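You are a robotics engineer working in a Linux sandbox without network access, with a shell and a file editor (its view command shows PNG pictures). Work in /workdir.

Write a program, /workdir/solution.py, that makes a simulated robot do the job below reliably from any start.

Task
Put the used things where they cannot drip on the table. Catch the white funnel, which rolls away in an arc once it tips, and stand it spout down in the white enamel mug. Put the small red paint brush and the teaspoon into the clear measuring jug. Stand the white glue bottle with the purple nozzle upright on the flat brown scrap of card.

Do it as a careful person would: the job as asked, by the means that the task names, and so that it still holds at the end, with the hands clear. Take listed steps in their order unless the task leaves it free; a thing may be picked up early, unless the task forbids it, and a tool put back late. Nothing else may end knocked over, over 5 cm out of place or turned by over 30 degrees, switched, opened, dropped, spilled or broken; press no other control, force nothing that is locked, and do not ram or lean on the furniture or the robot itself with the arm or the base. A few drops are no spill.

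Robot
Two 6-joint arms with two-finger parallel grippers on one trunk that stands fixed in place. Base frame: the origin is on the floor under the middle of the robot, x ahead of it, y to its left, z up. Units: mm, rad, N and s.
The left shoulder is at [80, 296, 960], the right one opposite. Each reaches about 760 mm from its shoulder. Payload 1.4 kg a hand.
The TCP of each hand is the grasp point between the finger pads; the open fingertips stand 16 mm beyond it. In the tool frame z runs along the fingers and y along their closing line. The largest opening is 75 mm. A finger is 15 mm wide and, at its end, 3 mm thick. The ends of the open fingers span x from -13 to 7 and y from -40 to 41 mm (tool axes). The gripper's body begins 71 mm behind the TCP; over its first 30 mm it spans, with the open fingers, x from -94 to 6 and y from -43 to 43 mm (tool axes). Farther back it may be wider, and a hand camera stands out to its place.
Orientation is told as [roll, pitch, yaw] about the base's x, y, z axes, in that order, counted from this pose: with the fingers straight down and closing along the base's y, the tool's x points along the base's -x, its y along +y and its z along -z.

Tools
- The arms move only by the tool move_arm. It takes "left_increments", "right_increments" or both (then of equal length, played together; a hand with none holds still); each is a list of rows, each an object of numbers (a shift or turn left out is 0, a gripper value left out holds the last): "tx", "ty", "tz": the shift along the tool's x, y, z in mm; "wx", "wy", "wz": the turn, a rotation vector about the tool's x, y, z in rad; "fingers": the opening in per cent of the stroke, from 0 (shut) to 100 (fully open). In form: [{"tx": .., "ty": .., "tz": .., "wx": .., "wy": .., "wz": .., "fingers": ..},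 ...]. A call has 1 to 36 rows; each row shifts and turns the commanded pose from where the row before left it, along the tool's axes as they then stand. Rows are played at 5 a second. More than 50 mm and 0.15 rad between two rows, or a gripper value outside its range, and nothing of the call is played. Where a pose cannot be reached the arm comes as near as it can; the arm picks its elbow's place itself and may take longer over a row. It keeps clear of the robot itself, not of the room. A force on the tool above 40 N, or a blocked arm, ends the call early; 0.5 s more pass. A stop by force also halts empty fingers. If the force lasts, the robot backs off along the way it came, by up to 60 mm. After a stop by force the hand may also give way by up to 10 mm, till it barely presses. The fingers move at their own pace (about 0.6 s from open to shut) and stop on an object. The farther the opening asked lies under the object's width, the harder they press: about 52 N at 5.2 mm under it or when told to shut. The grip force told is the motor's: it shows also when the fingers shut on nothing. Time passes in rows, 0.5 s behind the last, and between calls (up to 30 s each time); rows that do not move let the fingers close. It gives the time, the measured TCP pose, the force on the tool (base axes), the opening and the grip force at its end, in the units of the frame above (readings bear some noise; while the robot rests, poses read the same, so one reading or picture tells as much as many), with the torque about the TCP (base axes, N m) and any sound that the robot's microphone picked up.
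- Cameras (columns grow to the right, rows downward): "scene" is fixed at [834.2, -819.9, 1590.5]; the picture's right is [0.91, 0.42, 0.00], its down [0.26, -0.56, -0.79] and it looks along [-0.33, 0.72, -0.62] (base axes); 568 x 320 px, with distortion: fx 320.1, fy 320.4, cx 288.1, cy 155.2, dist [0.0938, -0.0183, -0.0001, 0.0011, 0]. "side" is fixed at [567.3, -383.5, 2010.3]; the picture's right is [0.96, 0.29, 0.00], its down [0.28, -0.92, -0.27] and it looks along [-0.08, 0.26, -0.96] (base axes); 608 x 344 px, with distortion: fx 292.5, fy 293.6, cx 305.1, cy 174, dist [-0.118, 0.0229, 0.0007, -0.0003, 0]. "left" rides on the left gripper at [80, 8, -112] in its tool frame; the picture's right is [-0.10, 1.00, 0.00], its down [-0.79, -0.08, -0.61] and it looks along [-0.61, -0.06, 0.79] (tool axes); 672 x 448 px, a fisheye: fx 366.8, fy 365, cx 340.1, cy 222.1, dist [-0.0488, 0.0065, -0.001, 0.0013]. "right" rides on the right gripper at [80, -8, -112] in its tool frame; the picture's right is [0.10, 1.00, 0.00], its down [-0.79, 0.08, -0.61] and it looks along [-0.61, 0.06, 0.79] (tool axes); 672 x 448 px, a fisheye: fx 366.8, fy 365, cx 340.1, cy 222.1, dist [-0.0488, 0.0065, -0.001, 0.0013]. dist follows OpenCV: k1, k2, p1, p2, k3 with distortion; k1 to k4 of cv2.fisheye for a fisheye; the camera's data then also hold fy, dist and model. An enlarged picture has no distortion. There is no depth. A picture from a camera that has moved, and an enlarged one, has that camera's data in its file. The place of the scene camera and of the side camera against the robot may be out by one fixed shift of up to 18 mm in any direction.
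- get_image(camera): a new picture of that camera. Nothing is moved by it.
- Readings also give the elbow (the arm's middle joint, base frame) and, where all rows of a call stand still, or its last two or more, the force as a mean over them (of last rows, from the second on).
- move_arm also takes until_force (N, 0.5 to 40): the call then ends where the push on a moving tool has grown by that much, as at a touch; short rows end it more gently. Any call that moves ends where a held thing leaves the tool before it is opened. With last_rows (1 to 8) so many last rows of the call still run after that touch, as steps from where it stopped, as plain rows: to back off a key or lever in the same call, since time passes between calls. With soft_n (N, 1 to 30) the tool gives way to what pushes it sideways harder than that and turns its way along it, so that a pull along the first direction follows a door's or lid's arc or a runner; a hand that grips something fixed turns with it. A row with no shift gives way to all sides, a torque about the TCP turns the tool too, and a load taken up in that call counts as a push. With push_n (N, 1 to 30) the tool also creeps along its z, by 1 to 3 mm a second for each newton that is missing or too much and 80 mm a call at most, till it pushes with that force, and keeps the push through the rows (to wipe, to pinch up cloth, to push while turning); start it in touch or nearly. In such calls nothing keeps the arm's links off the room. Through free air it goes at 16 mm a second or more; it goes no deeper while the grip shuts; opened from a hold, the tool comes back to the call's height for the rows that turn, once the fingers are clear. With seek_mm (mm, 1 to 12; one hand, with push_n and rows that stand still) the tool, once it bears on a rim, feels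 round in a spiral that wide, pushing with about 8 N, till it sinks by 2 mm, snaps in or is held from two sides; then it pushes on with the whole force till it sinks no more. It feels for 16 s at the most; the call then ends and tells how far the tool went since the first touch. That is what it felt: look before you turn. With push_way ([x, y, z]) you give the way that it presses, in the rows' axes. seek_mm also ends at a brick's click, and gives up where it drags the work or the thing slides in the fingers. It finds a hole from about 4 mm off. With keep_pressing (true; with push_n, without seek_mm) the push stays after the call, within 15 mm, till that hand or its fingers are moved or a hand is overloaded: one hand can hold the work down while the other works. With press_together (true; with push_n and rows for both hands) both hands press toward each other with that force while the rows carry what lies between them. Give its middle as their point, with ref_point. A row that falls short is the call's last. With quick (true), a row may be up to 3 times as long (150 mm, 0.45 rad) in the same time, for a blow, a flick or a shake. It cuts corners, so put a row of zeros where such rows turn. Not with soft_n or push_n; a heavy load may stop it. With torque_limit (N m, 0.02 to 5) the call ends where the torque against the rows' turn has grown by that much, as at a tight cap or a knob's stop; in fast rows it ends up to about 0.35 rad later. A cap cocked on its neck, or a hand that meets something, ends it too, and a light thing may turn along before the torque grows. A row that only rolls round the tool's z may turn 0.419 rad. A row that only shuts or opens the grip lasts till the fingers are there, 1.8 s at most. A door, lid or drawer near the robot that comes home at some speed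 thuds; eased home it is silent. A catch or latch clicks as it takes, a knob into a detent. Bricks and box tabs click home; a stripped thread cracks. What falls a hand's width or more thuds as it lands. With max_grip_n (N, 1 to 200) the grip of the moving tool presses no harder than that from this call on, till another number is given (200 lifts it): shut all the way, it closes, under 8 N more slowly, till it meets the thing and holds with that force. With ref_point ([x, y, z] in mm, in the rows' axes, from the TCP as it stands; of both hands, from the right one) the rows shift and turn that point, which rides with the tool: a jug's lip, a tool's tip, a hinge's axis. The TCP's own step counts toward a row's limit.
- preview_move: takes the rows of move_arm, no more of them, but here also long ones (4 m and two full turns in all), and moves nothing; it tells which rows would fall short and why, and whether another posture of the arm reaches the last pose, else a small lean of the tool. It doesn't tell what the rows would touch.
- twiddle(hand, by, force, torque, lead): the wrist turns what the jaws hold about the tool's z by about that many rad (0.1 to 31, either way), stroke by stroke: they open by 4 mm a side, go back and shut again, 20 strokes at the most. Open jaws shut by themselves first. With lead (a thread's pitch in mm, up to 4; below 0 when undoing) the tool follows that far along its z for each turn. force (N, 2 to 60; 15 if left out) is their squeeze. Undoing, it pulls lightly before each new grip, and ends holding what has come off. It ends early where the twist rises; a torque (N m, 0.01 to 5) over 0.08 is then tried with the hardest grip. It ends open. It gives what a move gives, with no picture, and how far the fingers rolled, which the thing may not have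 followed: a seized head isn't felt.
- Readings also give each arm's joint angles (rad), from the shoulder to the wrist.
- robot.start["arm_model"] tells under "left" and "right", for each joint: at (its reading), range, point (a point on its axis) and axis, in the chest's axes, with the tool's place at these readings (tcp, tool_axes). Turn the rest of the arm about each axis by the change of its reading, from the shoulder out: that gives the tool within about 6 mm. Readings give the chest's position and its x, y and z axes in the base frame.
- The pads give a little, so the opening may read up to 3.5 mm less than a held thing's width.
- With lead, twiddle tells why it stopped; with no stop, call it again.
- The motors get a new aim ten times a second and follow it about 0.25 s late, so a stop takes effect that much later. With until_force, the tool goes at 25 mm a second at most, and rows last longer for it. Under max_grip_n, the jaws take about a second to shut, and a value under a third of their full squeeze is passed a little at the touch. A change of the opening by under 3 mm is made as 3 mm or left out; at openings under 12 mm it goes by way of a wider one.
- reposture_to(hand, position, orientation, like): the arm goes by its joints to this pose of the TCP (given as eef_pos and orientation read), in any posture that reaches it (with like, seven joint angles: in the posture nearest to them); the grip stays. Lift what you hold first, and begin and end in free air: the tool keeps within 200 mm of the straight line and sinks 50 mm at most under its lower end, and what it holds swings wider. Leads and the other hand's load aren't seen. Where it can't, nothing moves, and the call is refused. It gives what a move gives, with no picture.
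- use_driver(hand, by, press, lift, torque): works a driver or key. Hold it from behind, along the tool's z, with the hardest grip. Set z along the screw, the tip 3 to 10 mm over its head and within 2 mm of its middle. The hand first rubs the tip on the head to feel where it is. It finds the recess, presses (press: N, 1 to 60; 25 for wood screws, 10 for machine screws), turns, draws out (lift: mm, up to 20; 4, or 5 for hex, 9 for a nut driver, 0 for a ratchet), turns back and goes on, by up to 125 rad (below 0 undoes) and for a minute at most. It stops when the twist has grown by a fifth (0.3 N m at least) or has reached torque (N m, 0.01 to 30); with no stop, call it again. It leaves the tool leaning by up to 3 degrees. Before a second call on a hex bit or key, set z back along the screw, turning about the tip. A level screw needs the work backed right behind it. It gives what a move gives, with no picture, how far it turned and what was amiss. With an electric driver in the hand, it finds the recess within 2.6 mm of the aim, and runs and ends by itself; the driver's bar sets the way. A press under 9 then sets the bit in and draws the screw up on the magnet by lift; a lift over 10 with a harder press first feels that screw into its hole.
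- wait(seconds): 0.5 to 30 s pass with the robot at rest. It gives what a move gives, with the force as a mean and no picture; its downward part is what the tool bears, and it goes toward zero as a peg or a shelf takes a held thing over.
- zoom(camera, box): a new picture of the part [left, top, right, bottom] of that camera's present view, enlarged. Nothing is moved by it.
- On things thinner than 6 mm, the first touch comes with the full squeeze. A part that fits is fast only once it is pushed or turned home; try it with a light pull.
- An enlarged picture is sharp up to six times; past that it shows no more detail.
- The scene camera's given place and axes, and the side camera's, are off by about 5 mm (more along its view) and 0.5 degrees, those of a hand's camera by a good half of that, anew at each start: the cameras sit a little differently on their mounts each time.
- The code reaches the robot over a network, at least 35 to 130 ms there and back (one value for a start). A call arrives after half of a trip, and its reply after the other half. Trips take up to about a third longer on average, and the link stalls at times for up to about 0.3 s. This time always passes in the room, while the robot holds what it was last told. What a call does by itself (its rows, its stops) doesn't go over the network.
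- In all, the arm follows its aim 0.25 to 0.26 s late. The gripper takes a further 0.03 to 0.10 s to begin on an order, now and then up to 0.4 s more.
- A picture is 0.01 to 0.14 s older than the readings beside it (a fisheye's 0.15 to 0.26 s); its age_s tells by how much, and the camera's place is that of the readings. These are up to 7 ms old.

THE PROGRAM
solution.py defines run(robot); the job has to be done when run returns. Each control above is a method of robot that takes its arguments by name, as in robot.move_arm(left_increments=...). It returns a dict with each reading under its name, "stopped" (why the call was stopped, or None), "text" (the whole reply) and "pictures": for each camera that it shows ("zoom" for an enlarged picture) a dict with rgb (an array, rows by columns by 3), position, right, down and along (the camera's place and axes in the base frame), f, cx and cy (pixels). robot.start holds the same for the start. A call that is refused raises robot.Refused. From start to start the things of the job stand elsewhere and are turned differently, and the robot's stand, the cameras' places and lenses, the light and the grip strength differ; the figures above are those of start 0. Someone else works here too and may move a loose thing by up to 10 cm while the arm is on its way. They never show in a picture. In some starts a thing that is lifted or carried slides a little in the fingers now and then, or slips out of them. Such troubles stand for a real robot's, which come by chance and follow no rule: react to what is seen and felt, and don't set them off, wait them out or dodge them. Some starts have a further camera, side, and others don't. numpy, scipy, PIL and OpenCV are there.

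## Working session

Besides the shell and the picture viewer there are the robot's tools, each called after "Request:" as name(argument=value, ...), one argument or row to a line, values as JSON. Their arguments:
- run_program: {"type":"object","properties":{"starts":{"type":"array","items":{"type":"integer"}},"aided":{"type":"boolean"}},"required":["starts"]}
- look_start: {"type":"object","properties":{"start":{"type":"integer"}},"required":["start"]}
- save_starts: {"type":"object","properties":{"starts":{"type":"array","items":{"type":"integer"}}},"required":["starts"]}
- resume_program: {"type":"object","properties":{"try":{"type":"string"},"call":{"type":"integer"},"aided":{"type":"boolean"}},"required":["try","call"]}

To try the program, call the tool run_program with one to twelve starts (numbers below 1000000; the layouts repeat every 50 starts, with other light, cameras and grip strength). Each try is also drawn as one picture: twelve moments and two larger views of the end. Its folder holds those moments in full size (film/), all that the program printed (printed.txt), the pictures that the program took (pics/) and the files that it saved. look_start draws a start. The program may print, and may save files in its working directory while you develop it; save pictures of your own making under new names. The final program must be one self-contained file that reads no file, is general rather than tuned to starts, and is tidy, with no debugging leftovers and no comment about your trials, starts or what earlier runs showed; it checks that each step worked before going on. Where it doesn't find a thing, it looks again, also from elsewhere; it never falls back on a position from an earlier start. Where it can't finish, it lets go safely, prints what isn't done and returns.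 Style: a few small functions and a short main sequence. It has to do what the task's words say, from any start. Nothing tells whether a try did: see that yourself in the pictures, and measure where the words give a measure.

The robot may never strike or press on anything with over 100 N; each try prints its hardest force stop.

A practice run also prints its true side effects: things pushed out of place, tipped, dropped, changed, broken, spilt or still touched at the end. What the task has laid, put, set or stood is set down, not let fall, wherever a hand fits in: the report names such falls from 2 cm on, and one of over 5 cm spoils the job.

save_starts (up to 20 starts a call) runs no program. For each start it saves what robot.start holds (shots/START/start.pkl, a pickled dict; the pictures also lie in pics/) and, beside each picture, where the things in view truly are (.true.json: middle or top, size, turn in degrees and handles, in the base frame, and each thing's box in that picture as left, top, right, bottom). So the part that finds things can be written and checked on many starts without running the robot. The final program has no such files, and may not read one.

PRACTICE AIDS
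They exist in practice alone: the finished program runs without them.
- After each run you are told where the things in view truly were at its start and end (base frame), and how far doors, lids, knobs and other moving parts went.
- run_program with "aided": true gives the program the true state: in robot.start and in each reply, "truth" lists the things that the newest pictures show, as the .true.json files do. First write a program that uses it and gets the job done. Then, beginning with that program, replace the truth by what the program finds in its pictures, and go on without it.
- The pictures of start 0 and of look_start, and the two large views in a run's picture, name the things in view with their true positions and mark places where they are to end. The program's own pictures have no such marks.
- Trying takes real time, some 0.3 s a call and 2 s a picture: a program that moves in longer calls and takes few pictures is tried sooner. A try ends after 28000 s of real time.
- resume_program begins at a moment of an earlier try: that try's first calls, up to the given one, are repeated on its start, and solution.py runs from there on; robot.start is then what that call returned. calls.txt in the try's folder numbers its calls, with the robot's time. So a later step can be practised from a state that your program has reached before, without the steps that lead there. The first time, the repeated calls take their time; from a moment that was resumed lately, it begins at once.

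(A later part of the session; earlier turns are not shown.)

```bash
cd /workdir; cat src/c_shapes.py src/c_sight.py
```

```text
# ---------------------------------------------------------------- shapes of the things

# Weights for the logs of red, green and blue that make a part stand out from the table.
WHITE, PALE, STEEL, RED, PURPLE, TAN, SHADE, GLINT = np.array([
    [-4, 3.5, 2.5], [-7, 3, 4], [-12, 3, 5], [7, -9, 3], [1, -4, 4], [-8, 12, 0.5], [-15, 5, 0], [-17, 0, 22]])


def marks(points, normals, colour, line=False):
    """Rows of point, outward normal, colour weights, and whether the part shows as a line instead of an edge."""
    return np.hstack([points, normals / norm(normals)[:, None], np.tile([*colour, line], (len(points), 1))])


def lathe(colour, *rows, pitch=5.0):
    """Marks on a body with oval sections, from rows of z, half sizes along x and y, and x of the middle."""
    rows = np.array([(*row, row[1], 0) if len(row) == 2 else (*row, 0)[:4] for row in rows], float)
    run = np.r_[0, np.cumsum(norm(np.diff(rows[:, :3], axis=0)))]
    fine = np.array([np.interp(np.arange(0, run[-1], 0.1), run, column) for column in rows.T]).T
    fine = gaussian_filter1d(fine, 5, axis=0, mode="nearest")
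    slope = np.gradient(fine, axis=0)
    bend = abs(np.gradient(np.unwrap(np.arctan2(slope[:, 0], slope[:, 2]))))
    index = np.unique(np.cumsum(norm(slope[:, :3]) / pitch + bend / 0.25).astype(int), return_index=True)[1]
    rings = []
    for (z, a, b, x), (dz, da, db, dx) in zip(fine[index], slope[index]):
        angle = np.linspace(0, 2 * np.pi, max(24, 4 * int(1.5 * max(a, b) / pitch)), endpoint=False)
        c, s = np.cos(angle), np.sin(angle)
        reach = np.hypot(a * c, b * s)
        rings.append(marks(vec(x + a * a * c / reach, b * b * s / reach, z),
                           vec(c * dz, s * dz, -(a * da * c * c + b * db * s * s) / reach - dx * c), colour))
    return np.vstack(rings)


def wire(colour, path, radius):
    """Marks on a wire along a path; one of no thickness shows as a line."""
    along = np.gradient(path, axis=0)
    first = np.cross(along, [0.3, 0.7, 0.65])
    first, second = (v / norm(v)[:, None] for v in (first, np.cross(along, first)))
    normals = np.vstack([np.cos(a) * first + np.sin(a) * second for a in np.arange(24) * np.pi / 12])
    return marks(np.tile(path, (24, 1)) + radius * normals, normals, colour, radius == 0)


def arc(radius, z, start=-np.pi, end=np.pi, beak=0):
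    angle = np.arange(start, end, 5 / radius)
    radius = radius + beak * np.exp(-((angle - np.pi) / 0.3) ** 2)
    return vec(radius * np.cos(angle), radius * np.sin(angle), z)


def strap(*corners):
    """A path in the x-z plane."""
    run = np.r_[0, np.cumsum(norm(np.diff(corners, axis=0)))]
    x, z = (np.interp(np.arange(0, run[-1], 5), run, column) for column in np.transpose(corners))
    return vec(x, 0, z)


def moved(pose, part):
    return np.hstack([apply(pose, part[:, :3]), part[:, 3:6] @ pose[:3, :3].T, part[:, 6:]])


def thinned(points, pitch):
    return points[np.unique(np.round(points[:, :3] / pitch), axis=0, return_index=True)[1]]


# Each thing's z is its long axis, pointing up when it stands; handles and the funnel's tab point along x.
FLAT = turn("y", -np.pi / 2)
PARTS = {
    "funnel": [lathe(WHITE, (0, 4), (0, 6.5), (52, 8.8), (116, 56), (117, 57.5), (125, 57.5), (125, 54)),
               moved(shift(z=124) @ inv(FLAT), lathe(WHITE, (59, 1, 11), (73, 1, 11), (77, 1, 7), (77, 0.5, 1)))],
    "mug": [lathe(WHITE, (0, 36), (0, 39), (4, 41), (74, 42)), lathe(PALE, (76, 44), (79, 44), (80, 43), (80, 40)),
            wire(WHITE, strap((43, 25), (57, 28), (67, 38), (70, 48), (67, 58), (57, 68), (43, 71)), 6)],
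    "jug": [lathe(SHADE, (5, 50), (140, 59.5)), wire(GLINT, arc(47, 3), 0), wire(GLINT, arc(58, 144, -2.6, 2.6), 0),
            np.vstack([wire(GLINT, arc(58, 144, 2.6, 3.7, 13), 0),
                       wire(GLINT, strap((62, 131), (75, 131), (86, 127), (94, 117), (97, 100), (95, 35)), 8)])],
    "bottle": [lathe(PURPLE, (132, 14.5), (149, 14.5), (151, 7.5), (175, 3.5), (175, 1)),
               lathe(PALE, (0, 28, 16), (0, 31, 19), (4, 34, 22), (100, 34, 22), (128, 15, 14), (131, 13))],
    "brush": [lathe(STEEL, (1, 1, 2), (1, 5, 20), (40, 7, 21), (73, 7, 21)),
              lathe(RED, (80, 6.5, 20), (106, 5.5, 9), (122, 5.5, 9), (152, 5.5, 12.5), (168, 4.5, 11.5), (178, 1, 2))],
    "spoon": [lathe(STEEL, (0, 1, 2, 2), (8, 4, 10.5), (24, 6.5, 15, -1), (38, 5, 10.5), (46, 2, 3.5, 3),
                    (62, 1.7, 2.3, 4.5), (100, 1.7, 3.8, -1), (132, 1.7, 4.8, -5), (140, 1, 2, -5.5), pitch=4)],
    "card": [lathe(TAN, (0, 0.5, 1), (0, 1, 39), (118, 1, 39), (118, 0.5, 1))],
}
MARKS = {name: np.vstack(parts) for name, parts in PARTS.items()}
SHAPES = {name: thinned(rows[:, :3], 4) for name, rows in MARKS.items()}
# The ways a thing can rest on the table, each with the height at which its section is easiest to spot.
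RESTS = {"funnel": [(shift(z=125) @ turn("x", np.pi), 4), (shift(55, 0, 5.5) @ turn("y", -1.155), 30)],
         "bottle": [(shift(), 140), (shift(88, 0, 21) @ FLAT @ turn("z", np.pi / 2), 21)],
         "brush": [(shift(88, 0, 6.5) @ FLAT, 6)], "spoon": [(shift(70, 0, 7) @ FLAT, 6)],
         "mug": [(shift(), 78)], "jug": [(shift(), 147)], "card": [(shift(59, 0, 2) @ FLAT, 2)]}


# ---------------------------------------------------------------- fitting and finding things

Fit = namedtuple("Fit", "match pose")
SURE, SEEN = 0.5, 0.38  # matches that need no second thought, and that count as found at all
STEP = 0.75
ACROSS = np.arange(-28, 29) * STEP  # where the colours are sampled across an outline


def logs(view):
    return np.log(view.rgb + np.float32(14))


def outline(name, pose, view, rows):
    """The marks that the view shows on the thing's outline, in the base frame."""
    rows = moved(pose, rows)
    rays = rows[:, :3] - view.pose[:3, 3]
    rays /= norm(rays)[:, None]
    facing = (rays * rows[:, 3:6]).sum(1)
    rows[:, 3:6] -= facing[:, None] * rays
    rows = rows[np.argsort(abs(facing))[:np.count_nonzero(abs(facing) < 0.15)]]
    pixels, depth = view.project(rows[:, :3])
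    rows = rows[sample(view.clear, *pixels.T[:, None])[0] * (depth > 30) > np.maximum(depth, 0)] if len(rows) else rows
    if not len(rows):
        return rows
    pixels, depth = view.project(rows[:, :3] + 4.5 * rows[:, 3:6])
    size = np.median(depth) / view.lens[0, 0]
    apart = cKDTree(view.project(apply(pose, SHAPES[name]))[0]).query(pixels)[0] * size
    outer = np.nonzero((apart > 3.3) | (rows[:, 9] > 0))[0]
    return rows[outer[np.unique(np.c_[pixels * size / 4, rows[:, 9]].round()[outer], axis=0, return_index=True)[1]]]


def responses(name, pose, views, rows=None):
    """Marks on the outlines, their weights, and how much like an outline the pictures look across each."""
    found = [(np.zeros((0, 10)), np.zeros(0), np.zeros((0, len(ACROSS))))]
    for view in views:
        if not view.shows(apply(pose, SHAPES[name][::25])):
            continue
        own = outline(name, pose, view, MARKS[name] if rows is None else rows)
        if len(own):
            pixels, depth = view.project(own[:, None, :3] + ACROSS[:, None] * own[:, None, 3:6])
            u, v = np.moveaxis(pixels, -1, 0)
            tone = np.einsum("nsc,nc->ns", sample(view.cue(logs), u, v), own[:, 6:9])
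            sharp = view.lens[0, 0] / np.median(depth)
            sigma = max(0.8, 1 / sharp) / STEP
            answer = np.where(own[:, 9:] > 0, -2 * sigma ** 2 * gaussian_filter1d(tone, sigma, order=2),
                              -2.5 * sigma * gaussian_filter1d(tone, sigma, order=1))
            seen = minimum_filter1d(sample(view.clear, u, v) > depth, 7)
            found.append((own, seen[:, len(ACROSS) // 2] * np.clip(sharp, 0.4, 2), answer / (1 + abs(answer)) * seen))
    return [np.concatenate(column) for column in zip(*found)]


def fit(name, pose, views, frame, doubt, blurs=(4, 2, 0.7)):
    """Move a pose in a frame's axes, as far as doubt allows, till its outlines fit the views."""
    total, doubt = np.zeros(6), np.array(doubt, float)
    for width in blurs:
        now = frame @ from_six(total)
        own, weight, answer = responses(name, now @ inv(frame) @ pose, views)
        if weight.sum() < 5:
            return Fit(0.0, pose)
        own, table = moved(inv(now), own), gaussian_filter1d(np.maximum(answer, -0.1), width / STEP) * np.sqrt(1 + width)
        lever, table = np.hstack([own[:, 3:6], np.cross(own[:, :3], own[:, 3:6])]) / STEP, table.astype(np.float32)

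        def merit(x):
            u = x @ lever.T + len(ACROSS) // 2
            found = sample(table, u, np.broadcast_to(np.arange(len(own)), u.shape)) @ weight / (weight.sum() + 20)
            return found - 0.006 * (((x + total) / (doubt + 1e-9)) ** 2).sum(1)

        sigma = doubt * min(1, 3 * width / doubt[:3].max())
        total += evolve(merit, RNG.normal(size=(150, 6)) * sigma * np.linspace(0, 1.3, 150)[:, None], sigma / 3, 7, 60, 8)[0]
    pose = frame @ from_six(total) @ inv(frame) @ pose
    return Fit(match(name, pose, views), pose)


def match(name, pose, views, rows=None):
    """How well the pictures show a thing's outline at a pose, from 0 to 1."""
    _, weight, answer = responses(name, pose, views, rows)
    return answer[:, abs(ACROSS) < 1.6].max(1) @ weight / (weight.sum() + 10)


def middle(name, pose):
    return apply(pose, SHAPES[name]).mean(0)


def best(fits):
    return max(fits, key=lambda found: found[0])


def upright(pose):
    return abs(pose[2, 2]) > 0.97


def fit_resting(name, pose, views):
    for doubt in (9, 3):
        spin = 0 if upright(pose) and name != "bottle" else doubt / 45
        found = fit(name, pose, views, shift(*middle(name, pose)), (doubt, doubt, 0, 0, 0, spin))
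        pose = found.pose
    return found


def best_spin(name, pose, views):
    """An upright thing turned so that its last part, the one that isn't round, fits best."""
    poses = pose @ turn("z", np.arange(36) * np.pi / 18)
    scores = [match(name, spun, views, PARTS[name][-1]) for spun in poses]
    return poses[gaussian_filter1d(scores, 0.7, mode="wrap").argmax()]


def settle(name, pose, views):
    """A thing on the table fitted from a rough place; if it stands, its turn is found too."""
    for _ in range(2 * upright(pose)):
        pose = fit_resting(name, best_spin(name, pose, views), views).pose
    return fit_resting(name, pose, views)


def relief(views, colour, z):
    """The views' common picture of the level plane at height z: what stands out there in a colour."""
    total, weights = np.zeros(PLAN_SIZE[::-1], np.float32), 1
    for view in views:
        weight = view.weight(z)
        if weight.any():
            tone = view.plan(view.cue(logs) @ colour.astype(np.float32), z)
            detail = band(np.maximum(tone, np.median(tone[weight > 0]) - 1), weight, 1, 12)
            total, weights = total + weight * detail / (1.5 + abs(detail)), weights + weight
    return total / weights


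def stencil(rows):
    """A filter that answers to these marks of a level section, centred on the origin."""
    image = np.zeros((141, 141), np.float32)
    for offset, edge, line in ((-2.5, 1, -1), (0, 0, 2), (2.5, -1, -1)):
        place = np.round((rows[:, :2] + offset * (1 + rows[:, 9:]) * rows[:, 3:5]) / CELL).astype(int) + 70
        np.add.at(image, tuple(place.T), np.where(rows[:, 9] > 0, line, edge))
    return blur(image, 1)


def seeds(name, rest, height, views, free, count=3):
    """Likely poses of a thing that rests in one way on the free cells; each quarter of its section has to show."""
    rows = moved(rest, MARKS[name])
    rows = thinned(rows[(abs(rows[:, 2] - height) < 6) & (abs(rows[:, 5]) < 0.35)] * [1, 1, 0, *[1] * 7], 3)
    quarter = 2 * (rows[:, 0] > np.median(rows[:, 0])) + (rows[:, 1] > 0)
    colours, tint = np.unique(rows[:, 6:9], axis=0, return_inverse=True)
    images = [relief(views, colour, TABLE + height) for colour in colours]

    def answer(yaw, part):
        return sum(cv2.filter2D(images[k], -1, stencil(moved(turn("z", yaw), rows[part & (tint == k)])))
                   for k in np.unique(tint[part])) / part.sum()

    yaws = np.arange(1 if upright(rest) else 48) * np.pi / 24
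    scores = np.array([np.min([answer(yaw, quarter == k) for k in range(4)], 0) for yaw in yaws])
    peaks = np.where(free, scores.max(0), -1)
    for _ in range(count):
        row, column = np.unravel_index(peaks.argmax(), peaks.shape)
        cv2.circle(peaks, (int(column), int(row)), 20, -1, -1)
        pose = on_table(*cells_to_points(row, column, 0)[:2], yaws[scores[:, row, column].argmax()]) @ rest
        yield pose


def search(name, views, free):
    """The best fit of a thing anywhere on the free cells of the table."""
    found = Fit(0.0, None)
    for rest, height in RESTS[name]:
        for pose in seeds(name, rest, height, views, free):
            found = best([found, settle(name, pose, views)])
            if found.match > SURE + 0.06:
                break
        if found.match > SURE:
            break
    return found


def built_up(views):
    """Cells taken by large things that stand along the back of the table."""
    covered = (sum(view.weight() * (0.55 - view.plan(view.cue(wood))) for view in views) > 0).astype(np.uint8)
    covered = cv2.morphologyEx(cv2.morphologyEx(covered, cv2.MORPH_CLOSE, disc(9)), cv2.MORPH_OPEN, disc(25))
    labels = cv2.connectedComponents(covered)[1]
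    behind = np.isin(labels, labels[-30:][covered[-30:] > 0]).astype(np.uint8)
    return cv2.erode(cv2.dilate(behind, disc(75)), disc(55)) > 0
```

```bash
cd /workdir; cat src/d_motion.py src/e_cell.py
```

```text
# ---------------------------------------------------------------- moving

ROBOT_BODY = np.vstack([lattice((0, 150), (-220, 220), (900, 900), 20), lattice((-30, 50), (-40, 40), (900, 1700), 25)])


def between(a, b, share):
    """Poses on the straight way from a to b."""
    return a @ from_six(np.multiply.outer(share, to_six(inv(a) @ b)))


class Arm:
    """One arm with its calibration, its commanded pose and what it holds."""

    def __init__(self, robot, hand):
        self.robot, self.hand, self.reply = robot, hand, robot.start
        self.command = read_pose(robot.start, hand)
        self.offset, self.trim = np.zeros(6), shift()
        self.mount = self.given_mount = inv(self.command) @ picture_pose(robot.start["pictures"][hand])
        self.thing = self.hold = self.grip = None  # the held thing, the tool's pose in its frame, the kind of grip

    def read_joints(self):
        return inverse(self.hand, read_pose(self.reply, self.hand))

    def joints(self):
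        return self.read_joints() + self.offset

    def aimed_joints(self):
        return inverse(self.hand, self.command) + self.offset

    def pose(self):
        return self.trim @ forward(self.hand, self.joints())

    def width(self):
        return self.reply[self.hand + "_grip_width"]

    def balls(self, q=None, opening=None):
        return arm_balls(self.hand, self.joints() if q is None else q, self.width() if opening is None else opening)

    def send(self, rows):
        self.reply = self.robot.move_arm(**{self.hand + "_increments": rows})
        stopped = self.reply["stopped"] or next((key for key in self.reply if "out of reach" in key), None)
        if stopped:
            self.command = read_pose(self.reply, self.hand)
            raise Trouble(f"the {self.hand} arm stopped: {stopped}")

    def play(self, way, speed):
        """Follow way(share), which gives joint angles, with a soft start and end."""
        for count in range(3, 400):
            share = np.linspace(0, 1, count + 1)
            poses = forward(self.hand, way(share ** 2 * (3 - 2 * share)) - self.offset)
            poses[0] = self.command
            steps = to_six(inv(poses[:-1]) @ poses[1:])
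            if norm(steps[1:, :3]).max() < speed / 5 and norm(steps[1:, 3:]).max() < min(0.13, speed / 1400):
                break
        rows = [dict(zip(("tx", "ty", "tz", "wx", "wy", "wz"), step.tolist())) for step in steps]
        for first in range(0, count, 36):
            self.command = poses[min(first + 36, count)]
            self.send(rows[first:first + 36])

    def swing(self, goal, speed=200):
        """Move by the joints, keeping up what the command leads by to bear a load."""
        start, self.trim = self.aimed_joints(), shift()
        goal = np.clip(goal + (start - self.joints()) * (self.thing == "bottle"), JOINT_LOW, JOINT_HIGH)
        self.play(lambda share: start + np.outer(share, goal - start), speed)

    def slide(self, aim, speed=60):
        """Move the commanded pose on a straight line, to that of these joint angles."""
        start, goal = forward(self.hand, np.array([self.aimed_joints(), aim]))
        self.play(lambda share: np.clip(inverse(self.hand, between(start, goal, share)), JOINT_LOW, JOINT_HIGH), speed)

    def solve(self, pose):
        return inverse(self.hand, inv(self.trim) @ pose)

    def nudge(self, goal, speed):
        """Slide by what is missing to a pose, so that the command keeps its lead against friction and load."""
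        self.slide(self.aimed_joints() + self.solve(goal) - self.joints(), speed)

    def reach(self, goal, speed=60, within=6, nudges=1):
        """Go to a pose in short stages and take out the error that is left. If something blocks the way, go back."""
        start, stages = self.aimed_joints(), int(gap(self.pose(), goal) / 55) + 1
        for pose in between(self.pose(), goal, np.minimum(np.arange(1, stages + nudges + 1) / stages, 1)):
            self.nudge(pose, speed)
            if gap(self.pose(), goal) < within:
                return
            if norm((self.command - read_pose(self.reply, self.hand))[:3, 3]) > 32 + 45 * (self.thing == "bottle"):
                self.slide(start)
                raise Trouble(f"something is in the way of the {self.hand} arm")

    def fingers(self, opening):
        self.send([{"fingers": float(np.clip(opening / 0.75, 0, 100))}])

    def holding(self):
        return self.thing is not None and self.width() > 0.7


class Space:
    """Free space for one arm among a cloud of obstacle points."""

    def __init__(self, arm, cloud):
        self.arm, self.tree = arm, cKDTree(np.vstack([cloud, ROBOT_BODY]), 32)
        self.load = apply(inv(arm.hold), thinned(SHAPES[arm.thing], 11)) if arm.thing else np.zeros((0, 3))

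    def gaps(self, centres, radii, limit=45):
        return np.minimum(self.tree.query(centres, distance_upper_bound=limit + np.max(radii))[0] - radii, limit)

    def hand_room(self, q, opening=None, touching=0, limit=45):
        """Least gap of the arm from obstacles and table; so many of its first balls may touch the table."""
        centres, radii = self.arm.balls(q, opening)
        centres, radii = centres[..., :-2, :], radii[:-2]
        gaps = [self.gaps(centres[..., part, :], radii[part], limit).min(-1) for part in (radii < 12, radii >= 12)]
        return np.min(gaps + [(centres[..., 2] - TABLE - radii)[..., touching:].min(-1)], 0)

    def room(self, q):
        """Least gap of the arm and of what it holds."""
        load = apply(forward(self.arm.hand, q), self.load)
        return np.minimum(self.hand_room(q), np.minimum(self.gaps(load, 2), load[..., 2] - TABLE).min(-1, initial=99))

    def route(self, goal):
        """Joint waypoints from where the arm is to goal; only near these two may the way be tight."""
        start = self.arm.joints()
        ends = np.array([start, goal])
        tight = self.room(ends) - 4

        def clear(a, b):
            q = np.linspace(a, b, int(abs(b - a).max() / 0.035) + 3)
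            least = np.minimum(need, (tight + need * norm(q[:, None] - ends)).min(1))
            return (self.room(q[2::4]) >= least[2::4]).all() and (self.room(q) >= least).all()

        for need, spread in ((35, 0.25), (25, 0.45), (12, 0.6)):
            if clear(start, goal):
                return [goal]
            vias = start + RNG.uniform(-0.1, 1.1, (300, 1)) * (goal - start) + RNG.normal(size=(300, 6)) * spread
            vias = vias[(joint_room(vias) > 0.05) & (self.room(vias) > need + 5)]
            firsts, lasts = [], []
            for via in vias[np.argsort(norm(vias - start) + norm(vias - goal))[:60]]:
                out, home = clear(start, via), clear(goal, via)
                if out and home:
                    return [via, goal]
                firsts, lasts = firsts + [via] * int(out), lasts + [via] * int(home)
            for a, b in product(firsts[:8], lasts[:8]):
                if clear(a, b):
                    return [a, b, goal]
        raise Trouble(f"no clear way for the {self.arm.hand} arm")


# ---------------------------------------------------------------- the work cell

PARKED = np.array([-0.25, -0.75, 1.85, 1.2, 0, 0])  # joint angles of the right arm; the left mirrors them
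SURVEY = np.array([[0.67, 0.15, 1.27, 1.41, -0.45, -1.88], [-0.24, 0.49, 0.72, 1.4, 0.34, -1.83],
                   [0.37, 0.1, 1.1, 1.44, -0.12, 0.38], [-0.19, 0.21, 1.33, 0.93, 0.41, 1.87],
                   [-0.56, 0.52, 0.93, 1.09, 0.67, 1.85]])
UNSEEN = np.vstack([lattice((330, 660), (-700, 700), (1055, 1055), 20), lattice((660, 660), (-700, 700), (1055, 1260), 20)])
WORK_AREA = lattice((340, 800), (-620, 560), (TABLE, TABLE + 140), 35)
HOME = {"funnel": "mug", "brush": "jug", "spoon": "jug", "bottle": "card"}


def mirrored(hand, q):
    return q * np.where([True, False, False, False, True, True], -SIDE[hand], 1)


class Cell:
    """The arms, the cameras and what is known about the things on the table."""

    def __init__(self, robot):
        self.robot = robot
        self.arms = {hand: Arm(robot, hand) for hand in SIDE}
        self.fixed = {name: picture_pose(robot.start["pictures"][name])
                      for name in ("side", "scene") if name in robot.start["pictures"]}
        self.chart, self.built, self.fixtures = None, None, UNSEEN
        self.things, self.done, self.laid = {}, set(), dict.fromkeys(HOME, 0)

    def other(self, arm):
        return self.arms["left" if arm.hand == "right" else "right"]

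    def holder(self, name):
        return next((arm for arm in self.arms.values() if arm.thing == name), None)

    def where(self, name):
        arm = self.holder(name)
        return arm.pose() @ inv(arm.hold) if arm else self.things[name]

    def cloud(self, arm, carried=None):
        """Obstacle points for an arm: as things are, or as they will be once it carries a thing alone."""
        other = self.other(arm)
        centres, radii = other.balls(mirrored(other.hand, PARKED) if carried else None)
        skin = (centres[:, None] + radii[:, None, None] * BALL).reshape(-1, 3)
        things = np.vstack([self.fixtures] + [apply(self.where(name), SHAPES[name])
                                              for name in self.things if name not in (carried, arm.thing, "card")])
        floors = [norm(things - self.things[name][:3, 3]) < 50 for name in ("mug", "jug") if name in self.things]
        return np.vstack([things[~(np.any(floors, 0) & (things[:, 2] < TABLE + 8) & (carried is not None))], skin])

    def travel(self, arm, goal):
        for q in Space(arm, self.cloud(arm)).route(goal):
            arm.swing(q)

    def park(self, arm):
        if abs(arm.joints() - mirrored(arm.hand, PARKED)).max() > 0.2:
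            self.travel(arm, mirrored(arm.hand, PARKED))

    def masked(self, view):
        for arm in self.arms.values():
            centres, radii = arm.balls()
            if view.camera == arm.hand:
                own = hand_balls(arm.width())
                own = own[own[:, 2] > -100]
                view.hide(apply(view.pose @ inv(arm.mount), own[:, :3]), own[:, 3] + 2.5)
            else:
                view.hide(centres, radii + 7)
        return view

    def hand_view(self, arm):
        arm.reply = self.robot.wait(seconds=0.5)
        view = View(self.robot.get_image(camera=arm.hand)["pictures"][arm.hand], arm.hand, arm.pose() @ arm.mount)
        view.joints = arm.read_joints()
        return self.masked(view)

    def fixed_views(self, points):
        """Enlarged pictures from the fixed cameras that together show the points."""
        views = []
        for name, pose in self.fixed.items():
            picture = self.robot.start["pictures"][name]
            full, local = np.array(picture["rgb"].shape[1::-1]), apply(inv(pose), points)
            pixels = cv2.projectPoints(local, np.zeros(3), np.zeros(3), lens_matrix(picture),
                                       np.array(picture.get("dist", np.zeros(5)), float))[0][:, 0]
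            pixels = pixels[((pixels > 0) & (pixels < full)).all(1) & (norm(local[:, :2]) < 1.4 * local[:, 2])]
            if not len(pixels):
                continue
            size = full / np.clip(np.median(norm(local)) / picture["f"] / 1.15, 1.5, 5)
            low, span = pixels.min(0), np.ptp(pixels, axis=0) + 1
            counts = np.ceil(span / size / 0.97)
            for tile in np.unique((pixels - low) // (span / counts), axis=0):
                corner = np.clip(low + (tile + 0.5) * span / counts - size / 2, 0, full - size)
                zoom = self.robot.zoom(camera=name, box=np.r_[corner, corner + size].tolist())["pictures"]["zoom"]
                views.append(self.masked(View(zoom, name, pose)))
        return views

    def look(self, points=WORK_AREA):
        """New views from all cameras, the hands' first. A hand view that fits the chart trims its arm."""
        views = [self.hand_view(arm) for arm in self.arms.values()]
        for arm, view in zip(self.arms.values(), views):
            before = view.pose
            view.charted = register([view], self.chart, (5, 0.015), 600)
            arm.trim = view.pose @ inv(before) @ arm.trim
        return views + self.fixed_views(points)

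    def raise_arms(self):
        for arm in self.arms.values():
            pose = arm.pose()
            arm.slide(arm.solve(shift(z=max(1015 - pose[2, 3], 0)) @ pose), 150)
            arm.swing(np.r_[arm.joints()[0], PARKED[1:]])
            arm.swing(mirrored(arm.hand, PARKED))

    def tour(self):
        """Hand views from all over the table."""
        views = []
        for arm in self.arms.values():
            for q in SURVEY:
                self.travel(arm, mirrored(arm.hand, q))
                views.append(self.hand_view(arm))
                if self.chart is not None:
                    register(views[-1:], self.chart, (5, 0.015), 600)
            self.park(arm)
        return views

    def calibrate(self, fixed, views):
        """Bring all cameras and both arms into agreement on the wood grain, as one fixed camera sees it."""
        main, *others = self.fixed
        for doubt, tries in (((10, 0.05), 4000), ((3, 0.008), 200), (None, 0)):
            self.chart = grain_map([view for view in fixed if view.camera == main])[0]
            if not tries:
                break
            sightings = [view for view in views if register([view], self.chart, doubt, tries)]
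            if any(sum(view.camera == hand for view in sightings) < 2 for hand in SIDE):
                raise Trouble("the hand cameras could not be calibrated")
            self.fixed[main] = calibrate(self.arms, sightings, self.fixed[main], (doubt[0], 0.008 if tries > 200 else 0.002))
            for view in fixed + views:
                arm = self.arms.get(view.camera)
                view.pose = forward(arm.hand, view.joints + arm.offset) @ arm.mount if arm else self.fixed[view.camera]
        for view in views:
            register([view], self.chart, (3, 0.008), 200)
        for name in others:
            tiles = [view for view in fixed if view.camera == name]
            if tiles and register(tiles, self.chart, (8, 0.01), 600):
                self.fixed[name] = tiles[0].pose

    def survey(self):
        """Look over the table from all sides, calibrate at the first time, and find what isn't in its place yet."""
        fixed, views = self.fixed_views(WORK_AREA), self.tour()
        if self.built is None:
            self.calibrate(fixed, views)
            self.built = built_up(fixed + views)
        for name in self.loose():
            self.locate(name, fixed + views)
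        rows, columns = np.nonzero(self.built[::6, ::6] & ~(cv2.erode(self.built.astype(np.uint8), disc(15))[::6, ::6] > 0))
        self.fixtures = np.vstack([cells_to_points(6 * rows, 6 * columns, z) for z in np.arange(TABLE, TABLE + 370, 10)])

    def loose(self):
        """The things that are still to be moved or to take something up."""
        open_jobs = [name for name in HOME if name not in self.done]
        return [name for name in PARTS if name in open_jobs or any(HOME[job] == name for job in open_jobs)]

    def free_cells(self, name):
        """Where on the table the middle of a thing could be."""
        taken = self.built.astype(np.uint8)
        for other in set(self.things) - {name, "card"}:
            points = apply(self.things[other], SHAPES[other])
            cells = (points[points[:, 2] < TABLE + 40, 1::-1] - [AREA[2], AREA[0]]) / CELL
            if len(cells):
                cv2.fillConvexPoly(taken, cv2.convexHull(cells.astype(np.int32)), 1)
        taken[:20] = taken[-40:] = 1
        return cv2.dilate(taken, disc(17)) == 0

    def locate(self, name, views):
        """Find a thing on the table: where it was, or else anywhere. What stands in it moves along."""
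        old = self.things.get(name)
        found = Fit(0.0, None) if old is None else fit_resting(name, old, views)
        if found.match < SURE:
            other = search(name, views, self.free_cells(name))
            found = other if other.match > found.match + 0.03 else found
        if found.match < SEEN:
            raise Trouble(f"the {name} is not to be seen")
        if old is not None and upright(found.pose) and gap(found.pose, old) > 8:
            found = settle(name, found.pose, views)
        self.things[name] = found.pose
        for content in self.done:
            if HOME[content] == name:
                self.things[content] = found.pose @ inv(old) @ self.things[content]
```

```bash
cd /workdir; cat src/g_plans.py
```

```text
# ---------------------------------------------------------------- grips, goals and plans

BACK = shift(z=-55)  # from a grip to where the approach begins and the retreat ends
LIFT = shift(-12, 0, 50)
FINGER_BALLS = 24
ANY = (-np.pi, np.pi)

# hold: the tool's pose in the thing's frame; down and above: the thing's poses in the goal's frame
Plan = namedtuple("Plan", "merit arm name grip goal hold down above")


class Family:
    """Poses with their costs, made from parameters that lie between limits."""

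    def __init__(self, make, *limits, **facts):
        self.make, (self.low, self.high) = make, np.reshape(limits, (-1, 2)).T
        self.__dict__.update(facts)

    def __call__(self, shares):
        return self.make(*(self.low + np.clip(shares, 0, 1) * (self.high - self.low)).T)


def across(height, azimuth, lean, flip):
    """A pinch across the thing's axis; at lean 0 the fingers point down that axis."""
    return shift(z=height) @ turn("z", azimuth) @ turn("y", lean) @ DOWN @ turn("z", np.pi * (flip > 0))


def by_handle(height, side, lean, flip):
    """A flat handle rolls over unless both fingertips are level."""
    return across(height, side, lean, flip), np.interp(abs(side), (0, 0.06, 0.2, 0.6), (0, 2, 35, 50)) + 3 * abs(lean - 1.5)


def by_spout(height, azimuth, lean, flip):
    return across(height, azimuth, lean, flip), 3 * abs(lean - 2.1)


def by_rim(azimuth, swing, flip):
    wall = turn("z", azimuth) @ shift(52.5, 0, 113) @ turn("y", 0.45) @ turn("x", swing)
    return wall @ DOWN @ turn("z", np.pi / 2 * np.sign(flip)), 8 * abs(swing)


def by_body(height, lean, flip):
    return across(height, 0, lean, flip), 0.1 * height - 8


def by_cap(azimuth, lean, flip):
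    return across(141, azimuth, lean, flip), 6


SPOUT = Family(by_spout, (24, 30), ANY, (1.6, 2.7), (-1, 1), opening=60, width=(7, 21))
RIM = Family(by_rim, (0.7, 5.6), (-0.6, 0.6), (-1, 1), opening=42, width=(1.5, 14))
GRIPS = {
    "funnel": [RIM, SPOUT],
    "brush": [Family(by_handle, (146, 152), (-0.4, 0.4), (0.85, 2.3), (-1, 1), opening=50, width=(15, 29))],
    "spoon": [Family(by_handle, (100, 122), (-0.4, 0.4), (0.85, 2.3), (-1, 1), opening=32, width=(4, 12))],
    "bottle": [Family(by_body, (75, 94), (-1.6, 1.6), (-1, 1), opening=75, width=(32, 48)),
               Family(by_cap, ANY, (0.5, 1.6), (-1, 1), opening=70, width=(22, 34))],
}


def stood(x, y, z, azimuth, lean, spin):
    return shift(x, y, z) @ turn("z", azimuth) @ turn("y", lean) @ turn("z", spin)


def in_mug(azimuth, lean, spin):
    return stood(0, 0, 7, azimuth, lean, spin), 0


def in_jug(x, y, z, azimuth, lean, spin):
    return stood(x, y, z, azimuth, lean, spin), 0.4 * (z - 8) + np.maximum(z - 20, 0)


def against_far_wall(offset, z, azimuth, lean, spin):
    pose, cost = in_jug(offset * np.cos(azimuth), offset * np.sin(azimuth), z, azimuth, lean, spin)
    return pose, cost + 3 * abs(azimuth) + 0.15 * (25 - offset) + 4 * abs(np.sin(spin))


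def on_card(x, y, spin):
    return inv(RESTS["card"][0][0]) @ stood(x, y, 3, 0, 0, spin), 0.15 * abs(x) + 0.6 * abs(y)


GOALS = {
    "funnel": Family(in_mug, ANY, (0, 0.06), ANY, base="mug", rise=92, sway=0.7),
    "brush": Family(against_far_wall, (-25, 25), (8, 30), (-2, 2), (0.12, 0.45), ANY, base="jug", rise=158, sway=0.6),
    "spoon": Family(in_jug, (-36, 36), (-36, 36), (8, 36), ANY, (0, 0.6), ANY, base="jug", rise=158, sway=0.6),
    "bottle": Family(on_card, (-24, 24), (-14, 14), ANY, base="card", rise=60, sway=0.1),
}


def offered(taker):
    """The funnel in the air between the arms, its mouth toward the taker."""
    def make(x, y, z, azimuth, lean, spin):
        side = SIDE[taker.hand]
        return stood(x, side * y, z, side * azimuth, lean, spin), 8 * abs(azimuth - 2.3) + 8 * abs(lean - 1.4)
    return Family(make, (440, 520), (-70, 10), (1080, 1180), (1.9, 2.6), (1.0, 1.8), ANY, base=None, rise=0, sway=0)


def handy(name, taker):
    """On the table before the taker, with the thing's x axis crosswise if it lies, lengthwise if it stands."""
    def make(x, y, z, yaw, way):
        dx, dy, way = x - 60, y - 300 * SIDE[taker.hand], (way > 0) * (len(RESTS[name]) - 1)
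        askew = abs(np.cos(yaw - np.arctan2(dy, dx) + np.pi / 2 * (name == "bottle"))) * (name != "funnel")
        rests = np.array([rest for rest, _ in RESTS[name]])
        cost = 30 * askew + 0.15 * abs(np.hypot(dx, dy) - 430) + 25 * way + 1.5 * (z - 1)
        return on_table(x, y, yaw) @ shift(z=z) @ rests[way], cost
    return Family(make, (430, 560), (-450, 450), (1, 22), ANY, (-1, 1), base=None, rise=50, sway=0)


def frame(cell, goal):
    """The frame in which a goal is given; how a round vessel is turned doesn't count."""
    pose = cell.things[goal.base] if goal.base else shift()
    return shift(*pose[:3, 3]) if upright(pose) else pose


def above_table(tool):
    """Draw tool poses back till the fingertips are no lower than the table."""
    tips = apply(tool, vec([7, 7, -8, -8], [6, -6, 6, -6], 16))[..., 2].min(-1)
    return tool @ shift(z=-np.minimum(np.maximum(TABLE - tips, 0) / np.maximum(-tool[..., 2, 2], 0.3), 16))


def raised(arm, thing, rise, sway):
    """A thing's poses lifted, and leant about its origin toward the arm."""
    x, y, z = thing[:, :3, 3].T
    pivot = shift(x, y, z) @ turn("z", np.arctan2(y - 300 * SIDE[arm.hand], x - 60))
    return shift(z=rise) @ pivot @ turn("y", -sway) @ inv(pivot) @ thing


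def safety(grip, empty, laden, tool, hover, load=None):
    """How much room, in mm, an arm has: laden between these tool poses and hover, empty on the way straight back."""
    way = between(tool, hover, np.linspace(0, 1, 4))
    q = inverse(laden.arm.hand, np.concatenate([way, [tool, tool @ BACK]]))
    room = np.minimum(100 * joint_room(q).min(0), 16)
    for space, part, opening in ((empty, q[4:], grip.opening), (laden, q[:4], np.mean(grip.width))):
        good = room > 2
        room[good] = np.minimum(room[good], space.hand_room(part[:, good], opening, FINGER_BALLS, 14).min(0) + 2)
    if load is not None:
        good = room > 2
        room[good] = np.minimum(room[good], 1.5 * laden.gaps(apply(way[:, good], load[good]), 1, 11).min((0, 2)))
    return room - 30 * (~good)


def plan(cell, arm, name, grip, goal):
    """The best way to take a thing, unless it is held already, and to bring it to a goal. No way has merit -inf."""
    pose, base, count, points = cell.where(name), frame(cell, goal), len(grip.low), thinned(SHAPES[name], 11)
    here, there = Space(arm, cell.cloud(arm)), Space(arm, cell.cloud(arm, name))

    def weigh(x):
        (hold, cost), (down, extra) = grip(x[:, :count]), goal(x[:, count:-1])
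        room, sway = np.full((2, len(x)), 16.0), np.clip(x[:, -1], 0, 1) * goal.sway
        if arm.thing:
            hold, cost = np.array([arm.hold] * len(x)), 0
        else:
            tool = above_table(pose @ hold)
            hold, room[0] = inv(pose) @ tool, safety(grip, here, there, tool, LIFT @ tool)
        above, good = raised(arm, base @ down, goal.rise, sway), room[0] > 2
        room[1] = -200
        room[1, good] = safety(grip, there, there, (base @ down @ hold)[good], (above @ hold)[good],
                               apply(inv(hold[good]), points))
        merit = (room + 5 * np.minimum(room - 5, 0)).sum(0) - cost - extra - 5 * sway
        return merit, room.min(0), hold, down, inv(base) @ above

    x = evolve(lambda x: weigh(x)[0], RNG.uniform(size=(2000, count + len(goal.low) + 1)), 0.16, 10, 200)[0]
    merit, room, *poses = (column[0] for column in weigh(x[None]))
    return Plan(merit if room > 3 else -np.inf, arm, name, grip, goal, *poses)


def choose(cell, name, give_up=False):
    """A plan that brings a thing to its place; else one that hands it over, or lays it where it is easier to take."""
    near, holder = cell.arms["left" if cell.things[HOME[name]][1, 3] > 0 else "right"], cell.holder(name)
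    ways = [(holder, holder.grip)] if holder else list(product(cell.arms.values(), GRIPS[name]))
    stages = [[(arm, grip, GOALS[name]) for arm, grip in ways],
              [(arm, grip, offered(near)) for arm, grip in ways if grip is SPOUT and arm is not near],
              [(arm, grip, handy(name, cell.other(near) if name == "funnel" else near)) for arm, grip in ways]]
    job = Plan(-np.inf, *[None] * 7)
    for options in stages[2 * give_up:]:
        job = best([job] + [plan(cell, arm, name, grip, goal) for arm, grip, goal in options])
        if job.merit > -15 * (cell.laid[name] + bool(holder)):
            break
    if job.merit == -np.inf:
        raise Trouble(f"no way to move the {name}")
    return job
```

```bash
cd /workdir; cat src/h_skills.py dev/hooks.py
```

```text
# ---------------------------------------------------------------- steps

# How far a held thing may be from where it was last seen, in tool axes: if it has kept still, and if it has slid.
STEADY, SLID = (2.5, 1.5, 2.5, 0.015, 0.025, 0.015), (7, 2, 7, 0.03, 0.15, 0.03)
LEANS = {"funnel": [(-10, 0.3)], "brush": [(-36, 0.57), (-10, 0.42), (20, 0.22)], "spoon": [(-40, 0.72), (-5, 0.42)]}


def around(*poses):
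    return np.vstack([pose[:3, 3] + 120 * BALL for pose in poses])


def check_hold(cell, arm, views):
    """See that the thing is still held, and how it now sits between the fingers."""
    if not arm.holding():
        raise Trouble(f"the {arm.thing} is no longer held")
    tool = arm.pose()
    found = fit(arm.thing, tool @ inv(arm.hold), views, tool, STEADY)
    for pivot in (0, 0.15, -0.15, 0.4, -0.4, 0.7, -0.7):
        if found.match < SURE or not pivot:
            other = fit(arm.thing, tool @ turn("y", pivot) @ inv(arm.hold), views, tool, SLID)
            found = best([found, other._replace(match=other.match - 0.06 - 0.2 * abs(pivot))])
    if found.match > 0.25:
        arm.hold = inv(found.pose) @ tool


def sight(cell, arm, name):
    """Where a thing is that the arm is about to take, as its own camera sees it."""
    views, giver = cell.look(around(cell.where(name))), cell.other(arm)
    if giver.thing:
        check_hold(cell, giver, views)
    else:
        cell.locate(name, views)
    own, pose = next(view for view in views if view.camera == arm.hand), cell.where(name)
    found = fit(name, pose, [own], shift(*middle(name, pose)), (4, 4, 3, 0, 0, 0))
    if not own.charted and found.match > SEEN:
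        arm.trim = pose @ inv(found.pose) @ arm.trim
    return pose


def take(cell, job):
    """Approach the thing in two stages with a look after each, and close the fingers on it."""
    arm, planned = job.arm, cell.where(job.name) @ job.hold
    arm.fingers(job.grip.opening)
    cell.travel(arm, inverse(arm.hand, planned @ BACK))
    arm.grip = job.grip
    for short, within in ((22, 4), (6, 2)):
        pose = sight(cell, arm, job.name)
        tool = above_table(pose @ job.hold)
        if gap(tool, planned) > 15:
            raise Trouble(f"the {job.name} has moved")
        arm.reach(tool @ shift(z=-short), 50, within, 2)
    arm.reach(tool, 30, 2)
    arm.fingers(0)
    if not job.grip.width[0] < arm.width() < job.grip.width[1]:
        raise Trouble(f"the fingers missed the {job.name}")
    hold = inv(pose) @ arm.pose()
    arm.thing, arm.hold = job.name, hold @ shift(y=(inv(hold) @ job.hold)[1, 3])


def pick_up(cell, name):
    job = choose(cell, name)
    take(cell, job)
    job.arm.reach(LIFT @ job.arm.pose())
    check_hold(cell, job.arm, cell.look(around(job.arm.pose())))


def check_way(cell, job, pose):
    """Look at the held thing and its goal. Returns the tool pose that now brings it to a pose in the goal's frame."""
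    views = cell.look(around(job.arm.pose(), frame(cell, job.goal) @ job.down))
    check_hold(cell, job.arm, views)
    if job.goal.base:
        cell.locate(job.goal.base, views)
    return frame(cell, job.goal) @ pose @ job.arm.hold


def carry(cell, name, give_up=False):
    """Bring the held thing above its next goal, anew whenever the goal or the hold turns out to have changed."""
    for _ in range(4):
        job = choose(cell, name, give_up)
        planned = frame(cell, job.goal) @ job.above @ job.hold
        cell.travel(job.arm, inverse(job.arm.hand, planned))
        job.arm.reach(planned)
        if gap(check_way(cell, job, job.above), planned) < 12:
            return job
    raise Trouble(f"the {name} does not keep still")


def let_go(arm):
    """Open the fingers and draw back along them."""
    grip, arm.grip, arm.thing = arm.grip, None, None
    arm.fingers(grip.opening)
    arm.slide(arm.solve(arm.pose() @ BACK))


def set_down(cell, job):
    """Lower the thing, rest its weight and let go. Outside the deep jug there is a last look just before it lands."""
    arm, hover, tool = job.arm, job.arm.aimed_joints(), frame(cell, job.goal) @ job.down @ job.arm.hold
    try:
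        above = frame(cell, job.goal) @ job.above @ arm.hold
        arm.reach(above)
        arm.reach(between(tool, above, 20 / job.goal.rise))
        if job.goal.base != "jug":
            planned, tool = tool, check_way(cell, job, job.down)
            if gap(tool, planned) > 25:
                raise Trouble(f"the {job.name} or its goal has moved")
    except Trouble:
        arm.slide(hover)
        raise
    arm.nudge(shift(z=6) @ tool, 30)
    arm.nudge(tool, 30)
    arm.slide(arm.solve(shift(z=-3) @ tool), 30)
    cell.things[job.name] = frame(cell, job.goal) @ job.down
    let_go(arm)
    cell.park(arm)


def hand_over(cell, giver):
    """The other arm takes the offered funnel by its rim."""
    job = plan(cell, cell.other(giver), giver.thing, RIM, GOALS[giver.thing])
    if job.merit == -np.inf:
        raise Trouble(f"no way to hand the {job.name} over")
    take(cell, job)
    let_go(giver)
    cell.park(giver)
    check_hold(cell, job.arm, cell.look(around(job.arm.pose())))


def in_place(cell, name, lost=False):
    """Whether a thing that has left the hand is seen in its place. If not, it is looked for on the table."""
    home = cell.things[HOME[name]]
    views = cell.look() + cell.tour() if lost else cell.look(around(home))
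    if name == "bottle":
        cell.locate(name, views)
        foot = (RESTS["card"][0][0] @ inv(home) @ cell.things[name])[:2, 3]
        return upright(cell.things[name]) and (abs(foot) < (45, 28)).all()
    poses = [home @ turn("z", azimuth) @ stood(x, 0, 5, 0, lean, 0)
             for azimuth in np.arange(12) * np.pi / 6 for x, lean in LEANS[name]]
    found = best(fit(name, pose, views, pose @ shift(z=80), (9, 9, 4, 0.12, 0.12, 0.4)) for pose in poses)
    if found.match < SURE:
        stray = search(name, views if lost else cell.look(), cell.free_cells(name))
        if stray.match > max(found.match, 0.45):
            cell.things[name] = stray.pose
            return False
    cell.things[name] = found.pose
    return found.match > 0.2


def free_hands(cell):
    """Open and park the hands that hold nothing, and look for what has slipped out of them."""
    for arm in cell.arms.values():
        if arm.thing:
            arm.fingers(0)
        if not arm.holding():
            lost = arm.thing
            cell.things.pop(lost, None)
            if arm.grip:
                let_go(arm)
            cell.park(arm)
            if lost and in_place(cell, lost, True):
                cell.done.add(lost)


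def update(cell):
    """Find the things again: from where the arms are parked, else from all sides."""
    try:
        if cell.fixtures is UNSEEN:
            return cell.survey()
        views = cell.look()
        for name in cell.loose():
            cell.locate(name, views)
    except Trouble:
        cell.survey()


def deliver(cell, name):
    """One go at a thing: to its place, into the other hand, or to where it is easier to take."""
    free_hands(cell)
    if name in cell.done:
        return
    if not cell.holder(name):
        update(cell)
        pick_up(cell, name)
    job = carry(cell, name)
    if not job.goal.rise:
        return hand_over(cell, job.arm)
    set_down(cell, job)
    if job.goal is not GOALS[name]:
        cell.laid[name] += 1
    elif in_place(cell, name):
        cell.done.add(name)


def give_up(cell, name):
    """Get a thing that can't be delivered out of the hand and back onto the table."""
    free_hands(cell)
    if cell.holder(name):
        set_down(cell, carry(cell, name, True))


def attempt(step, cell, name):
    try:
        step(cell, name)
    except (Trouble, cell.robot.Refused) as trouble:
        print(f"{name}: {trouble}")


def run(robot):
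    cell = Cell(robot)
    cell.raise_arms()
    for name in HOME:
        for step in [deliver] * 9 + [give_up] * 3:
            if name not in cell.done:
                attempt(step, cell, name)
    for name in HOME:
        if name not in cell.done:
            print(f"Not done: the {name} is not in its place.")

# ================= development hooks (not part of the final program)
import pickle as _pk, time as _tm, traceback as _tb
_LOGF=open('log.txt','w'); _N=[0]; _CELL=[None]; _TRUTH={}; _T0=_tm.time()
_NAMES={'funnel':'funnel','mug':'enamel mug','jug':'measuring jug','bottle':'glue bottle','brush':'paint brush','spoon':'teaspoon','card':'scrap card'}
def _fmt(x):
    if isinstance(x,np.ndarray): return '['+' '.join('%.1f'%v if abs(v)<100 else '%.0f'%v for v in x.ravel())+']'
    if isinstance(x,float): return '%.2f'%x
    return str(x)
def LOG(*a):
    c=_CELL[0]; t=max(x.reply['t'] for x in c.arms.values()) if c else 0
    print('%4.0f %4.0f'%(t,_tm.time()-_T0),*map(_fmt,a),file=_LOGF,flush=True)
def _centre(name,pose):
    p=SHAPES[name]; return apply(pose,((p.min(0)+p.max(0))/2)[None])[0]
def _vs(name,pose):
    t=_TRUTH.get(_NAMES[name])
    if not t: return ''
    return 'err '+_fmt(_centre(name,pose)-np.array(t['centre']))+' true tilt %s yaw %s low %.0f'%(t['tilt'],t['yaw'],t['foot_top_z'][0]-880)
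class _Robot:
    def __init__(s,r): s._r=r; s.start=r.start; s.Refused=r.Refused
    def __getattr__(s,k):
        f=getattr(s._r,k)
        def g(**kw):
            r=f(**kw); t=r.get('truth') if k in('zoom','get_image') else None
            if t: _TRUTH.update({x['name']:x for x in (t['things'] if isinstance(t,dict) else t)})
            if k=='move_arm':
                for key in r:
                    if 'sound' in key or 'heard' in key: LOG('   SOUND',key,r[key])
            return r
        return g
def _dump(views,tag):
    c=_CELL[0]; _N[0]+=1
    vs=[{**{k:v for k,v in x.__dict__.items() if k not in('cues','rgb','clear')},'jpg':cv2.imencode('.jpg',x.rgb,[1,96,cv2.IMWRITE_JPEG_SAMPLING_FACTOR,cv2.IMWRITE_JPEG_SAMPLING_FACTOR_444])[1],'png':cv2.imencode('.png',np.clip(x.clear,0,FAR).astype(np.uint16))[1]} for x in views]
    _pk.dump(dict(tag=tag,views=vs,truth=dict(_TRUTH),things=dict(c.things),done=set(c.done),built=None if c.built is None else np.packbits(c.built),arms={h:dict(pose=a.pose(),joints=a.joints(),offset=a.offset,mount=a.mount,thing=a.thing,hold=a.hold,width=a.width()) for h,a in c.arms.items()}),open('look%03d.pkl'%_N[0],'wb'))
def _wrap(owner,key,after=None,before=None):
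    f=getattr(owner,key) if isinstance(owner,type) else owner[key]
    def g(*a,**k):
        m=before(*a,**k) if before else None
        try: r=f(*a,**k)
        except Trouble as e:
            if not getattr(e,'told',0): LOG('!! TROUBLE in',key,':',e); e.told=1
            raise
        if after: after(m,r,*a,**k)
        return r
    if isinstance(owner,type): setattr(owner,key,g)
    else: owner[key]=g
_G=globals()
_wrap(Cell,'__init__',lambda m,r,c,robot:_CELL.__setitem__(0,c))
def _a_look(m,r,c,*a):
    tag=[f.name for f in _tb.extract_stack() if f.name not in('g','_a_look','<lambda>')][-2:]
    _dump(r,tag); LOG('  look',_N[0],*tag,len(r),*[('%s %s'%(h[0],_fmt(x.pose()[:3,3]-forward(h,x.joints())[:3,3])) if v.charted else h[0]+' --') for (h,x),v in zip(c.arms.items(),r)])
_wrap(Cell,'look',_a_look,lambda *a:_TRUTH.clear())
def _a_built(m,r,views): _dump(views,['survey']); LOG('survey dumped',_N[0],len(views))
_wrap(_G,'built_up',_a_built)
_LAST=[]
_wrap(_G,'fit_resting',lambda m,r,*a:_LAST.append(r))
def _b_loc(c,n,v): _LAST.clear(); return c.things.get(n)
def _a_loc(old,r,c,n,v):
    ms=[f.match for f in _LAST if f.pose is c.things[n]]; far=[f.match for f in _LAST if norm(middle(n,f.pose)-middle(n,c.things[n]))>25]
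    LOG('   locate',n,float(ms[0]),'first %.2f false %.2f'%(_LAST[0].match,max(far,default=0)) if len(_LAST)>1 else '','moved %.1f'%norm(middle(n,old)-middle(n,c.things[n])) if old is not None else middle(n,c.things[n]),_vs(n,c.things[n]))
_wrap(Cell,'locate',_a_loc,_b_loc)
_FITS=[]
_wrap(_G,'fit',lambda m,r,*a,**k:_FITS.append(r))
def _b_hold(c,a,v): _FITS.clear(); return a.hold
def _a_hold(old,r,c,a,v):
    d=to_six(inv(a.hold)@old); LOG('   hold',a.thing,'w',float(a.width()),'m',' '.join('%.2f'%f.match for f in _FITS),'change',d[:3],np.degrees(d[3:]),_vs(a.thing,c.where(a.thing)),'est tilt %.0f'%np.degrees(np.arccos(np.clip(c.where(a.thing)[2,2],-1,1))))
_wrap(_G,'check_hold',_a_hold,_b_hold)
_wrap(_G,'sight',lambda m,r,c,a,n:LOG('   own view',float(_FITS[-1].match),middle(n,_FITS[-1].pose)-middle(n,r)))
def _a_plan(m,r,c,*a):
    if r.merit>-np.inf: LOG(' plan',r.name,r.arm.hand,r.grip.make.__name__,r.goal.base or r.goal.rise,float(r.merit),'tool z',(c.where(r.name)@r.hold)[:3,2],(frame(c,r.goal)@r.down@r.hold)[:3,2],'down',(frame(c,r.goal)@r.down)[:3,3],(frame(c,r.goal)@r.down)[:3,2])
_wrap(_G,'plan',_a_plan)
_wrap(Arm,'reach',lambda m,r,a,goal,*x:LOG('    reach',a.hand[0],goal[:3,3]-a.pose()[:3,3],'gap %.1f'%gap(goal,a.pose()),'bias',np.degrees(a.aimed_joints()-a.joints())))
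_wrap(Arm,'fingers',lambda m,r,a,o:LOG('    fingers',a.hand[0],o,float(a.width())))
_wrap(Arm,'send'); _wrap(Space,'route',lambda m,r,*a:LOG('    route',len(r)))
for _k in ('take','pick_up','give_up','carry','set_down','hand_over','let_go','deliver','choose'):
    _wrap(_G,_k,None,lambda *a,_k=_k:LOG(_k.upper(),*[x for x in a if isinstance(x,str)],*[(x.arm.hand,x.grip.make.__name__,x.goal.base) for x in a if isinstance(x,Plan)]))
def _a_in(m,r,c,n,*x): LOG('IN_PLACE',n,r,'best %.2f'%max([f.match for f in _FITS if f.pose is c.things[n]] or [0]),_vs(n,c.things[n]),'est tilt %.0f'%np.degrees(np.arccos(np.clip(c.things[n][2,2],-1,1))))
_wrap(_G,'in_place',_a_in,lambda *a:_FITS.clear())
_run=run
def run(robot):
    try: _run(_Robot(robot))
    except BaseException: LOG(_tb.format_exc()); raise
    LOG('END')
```

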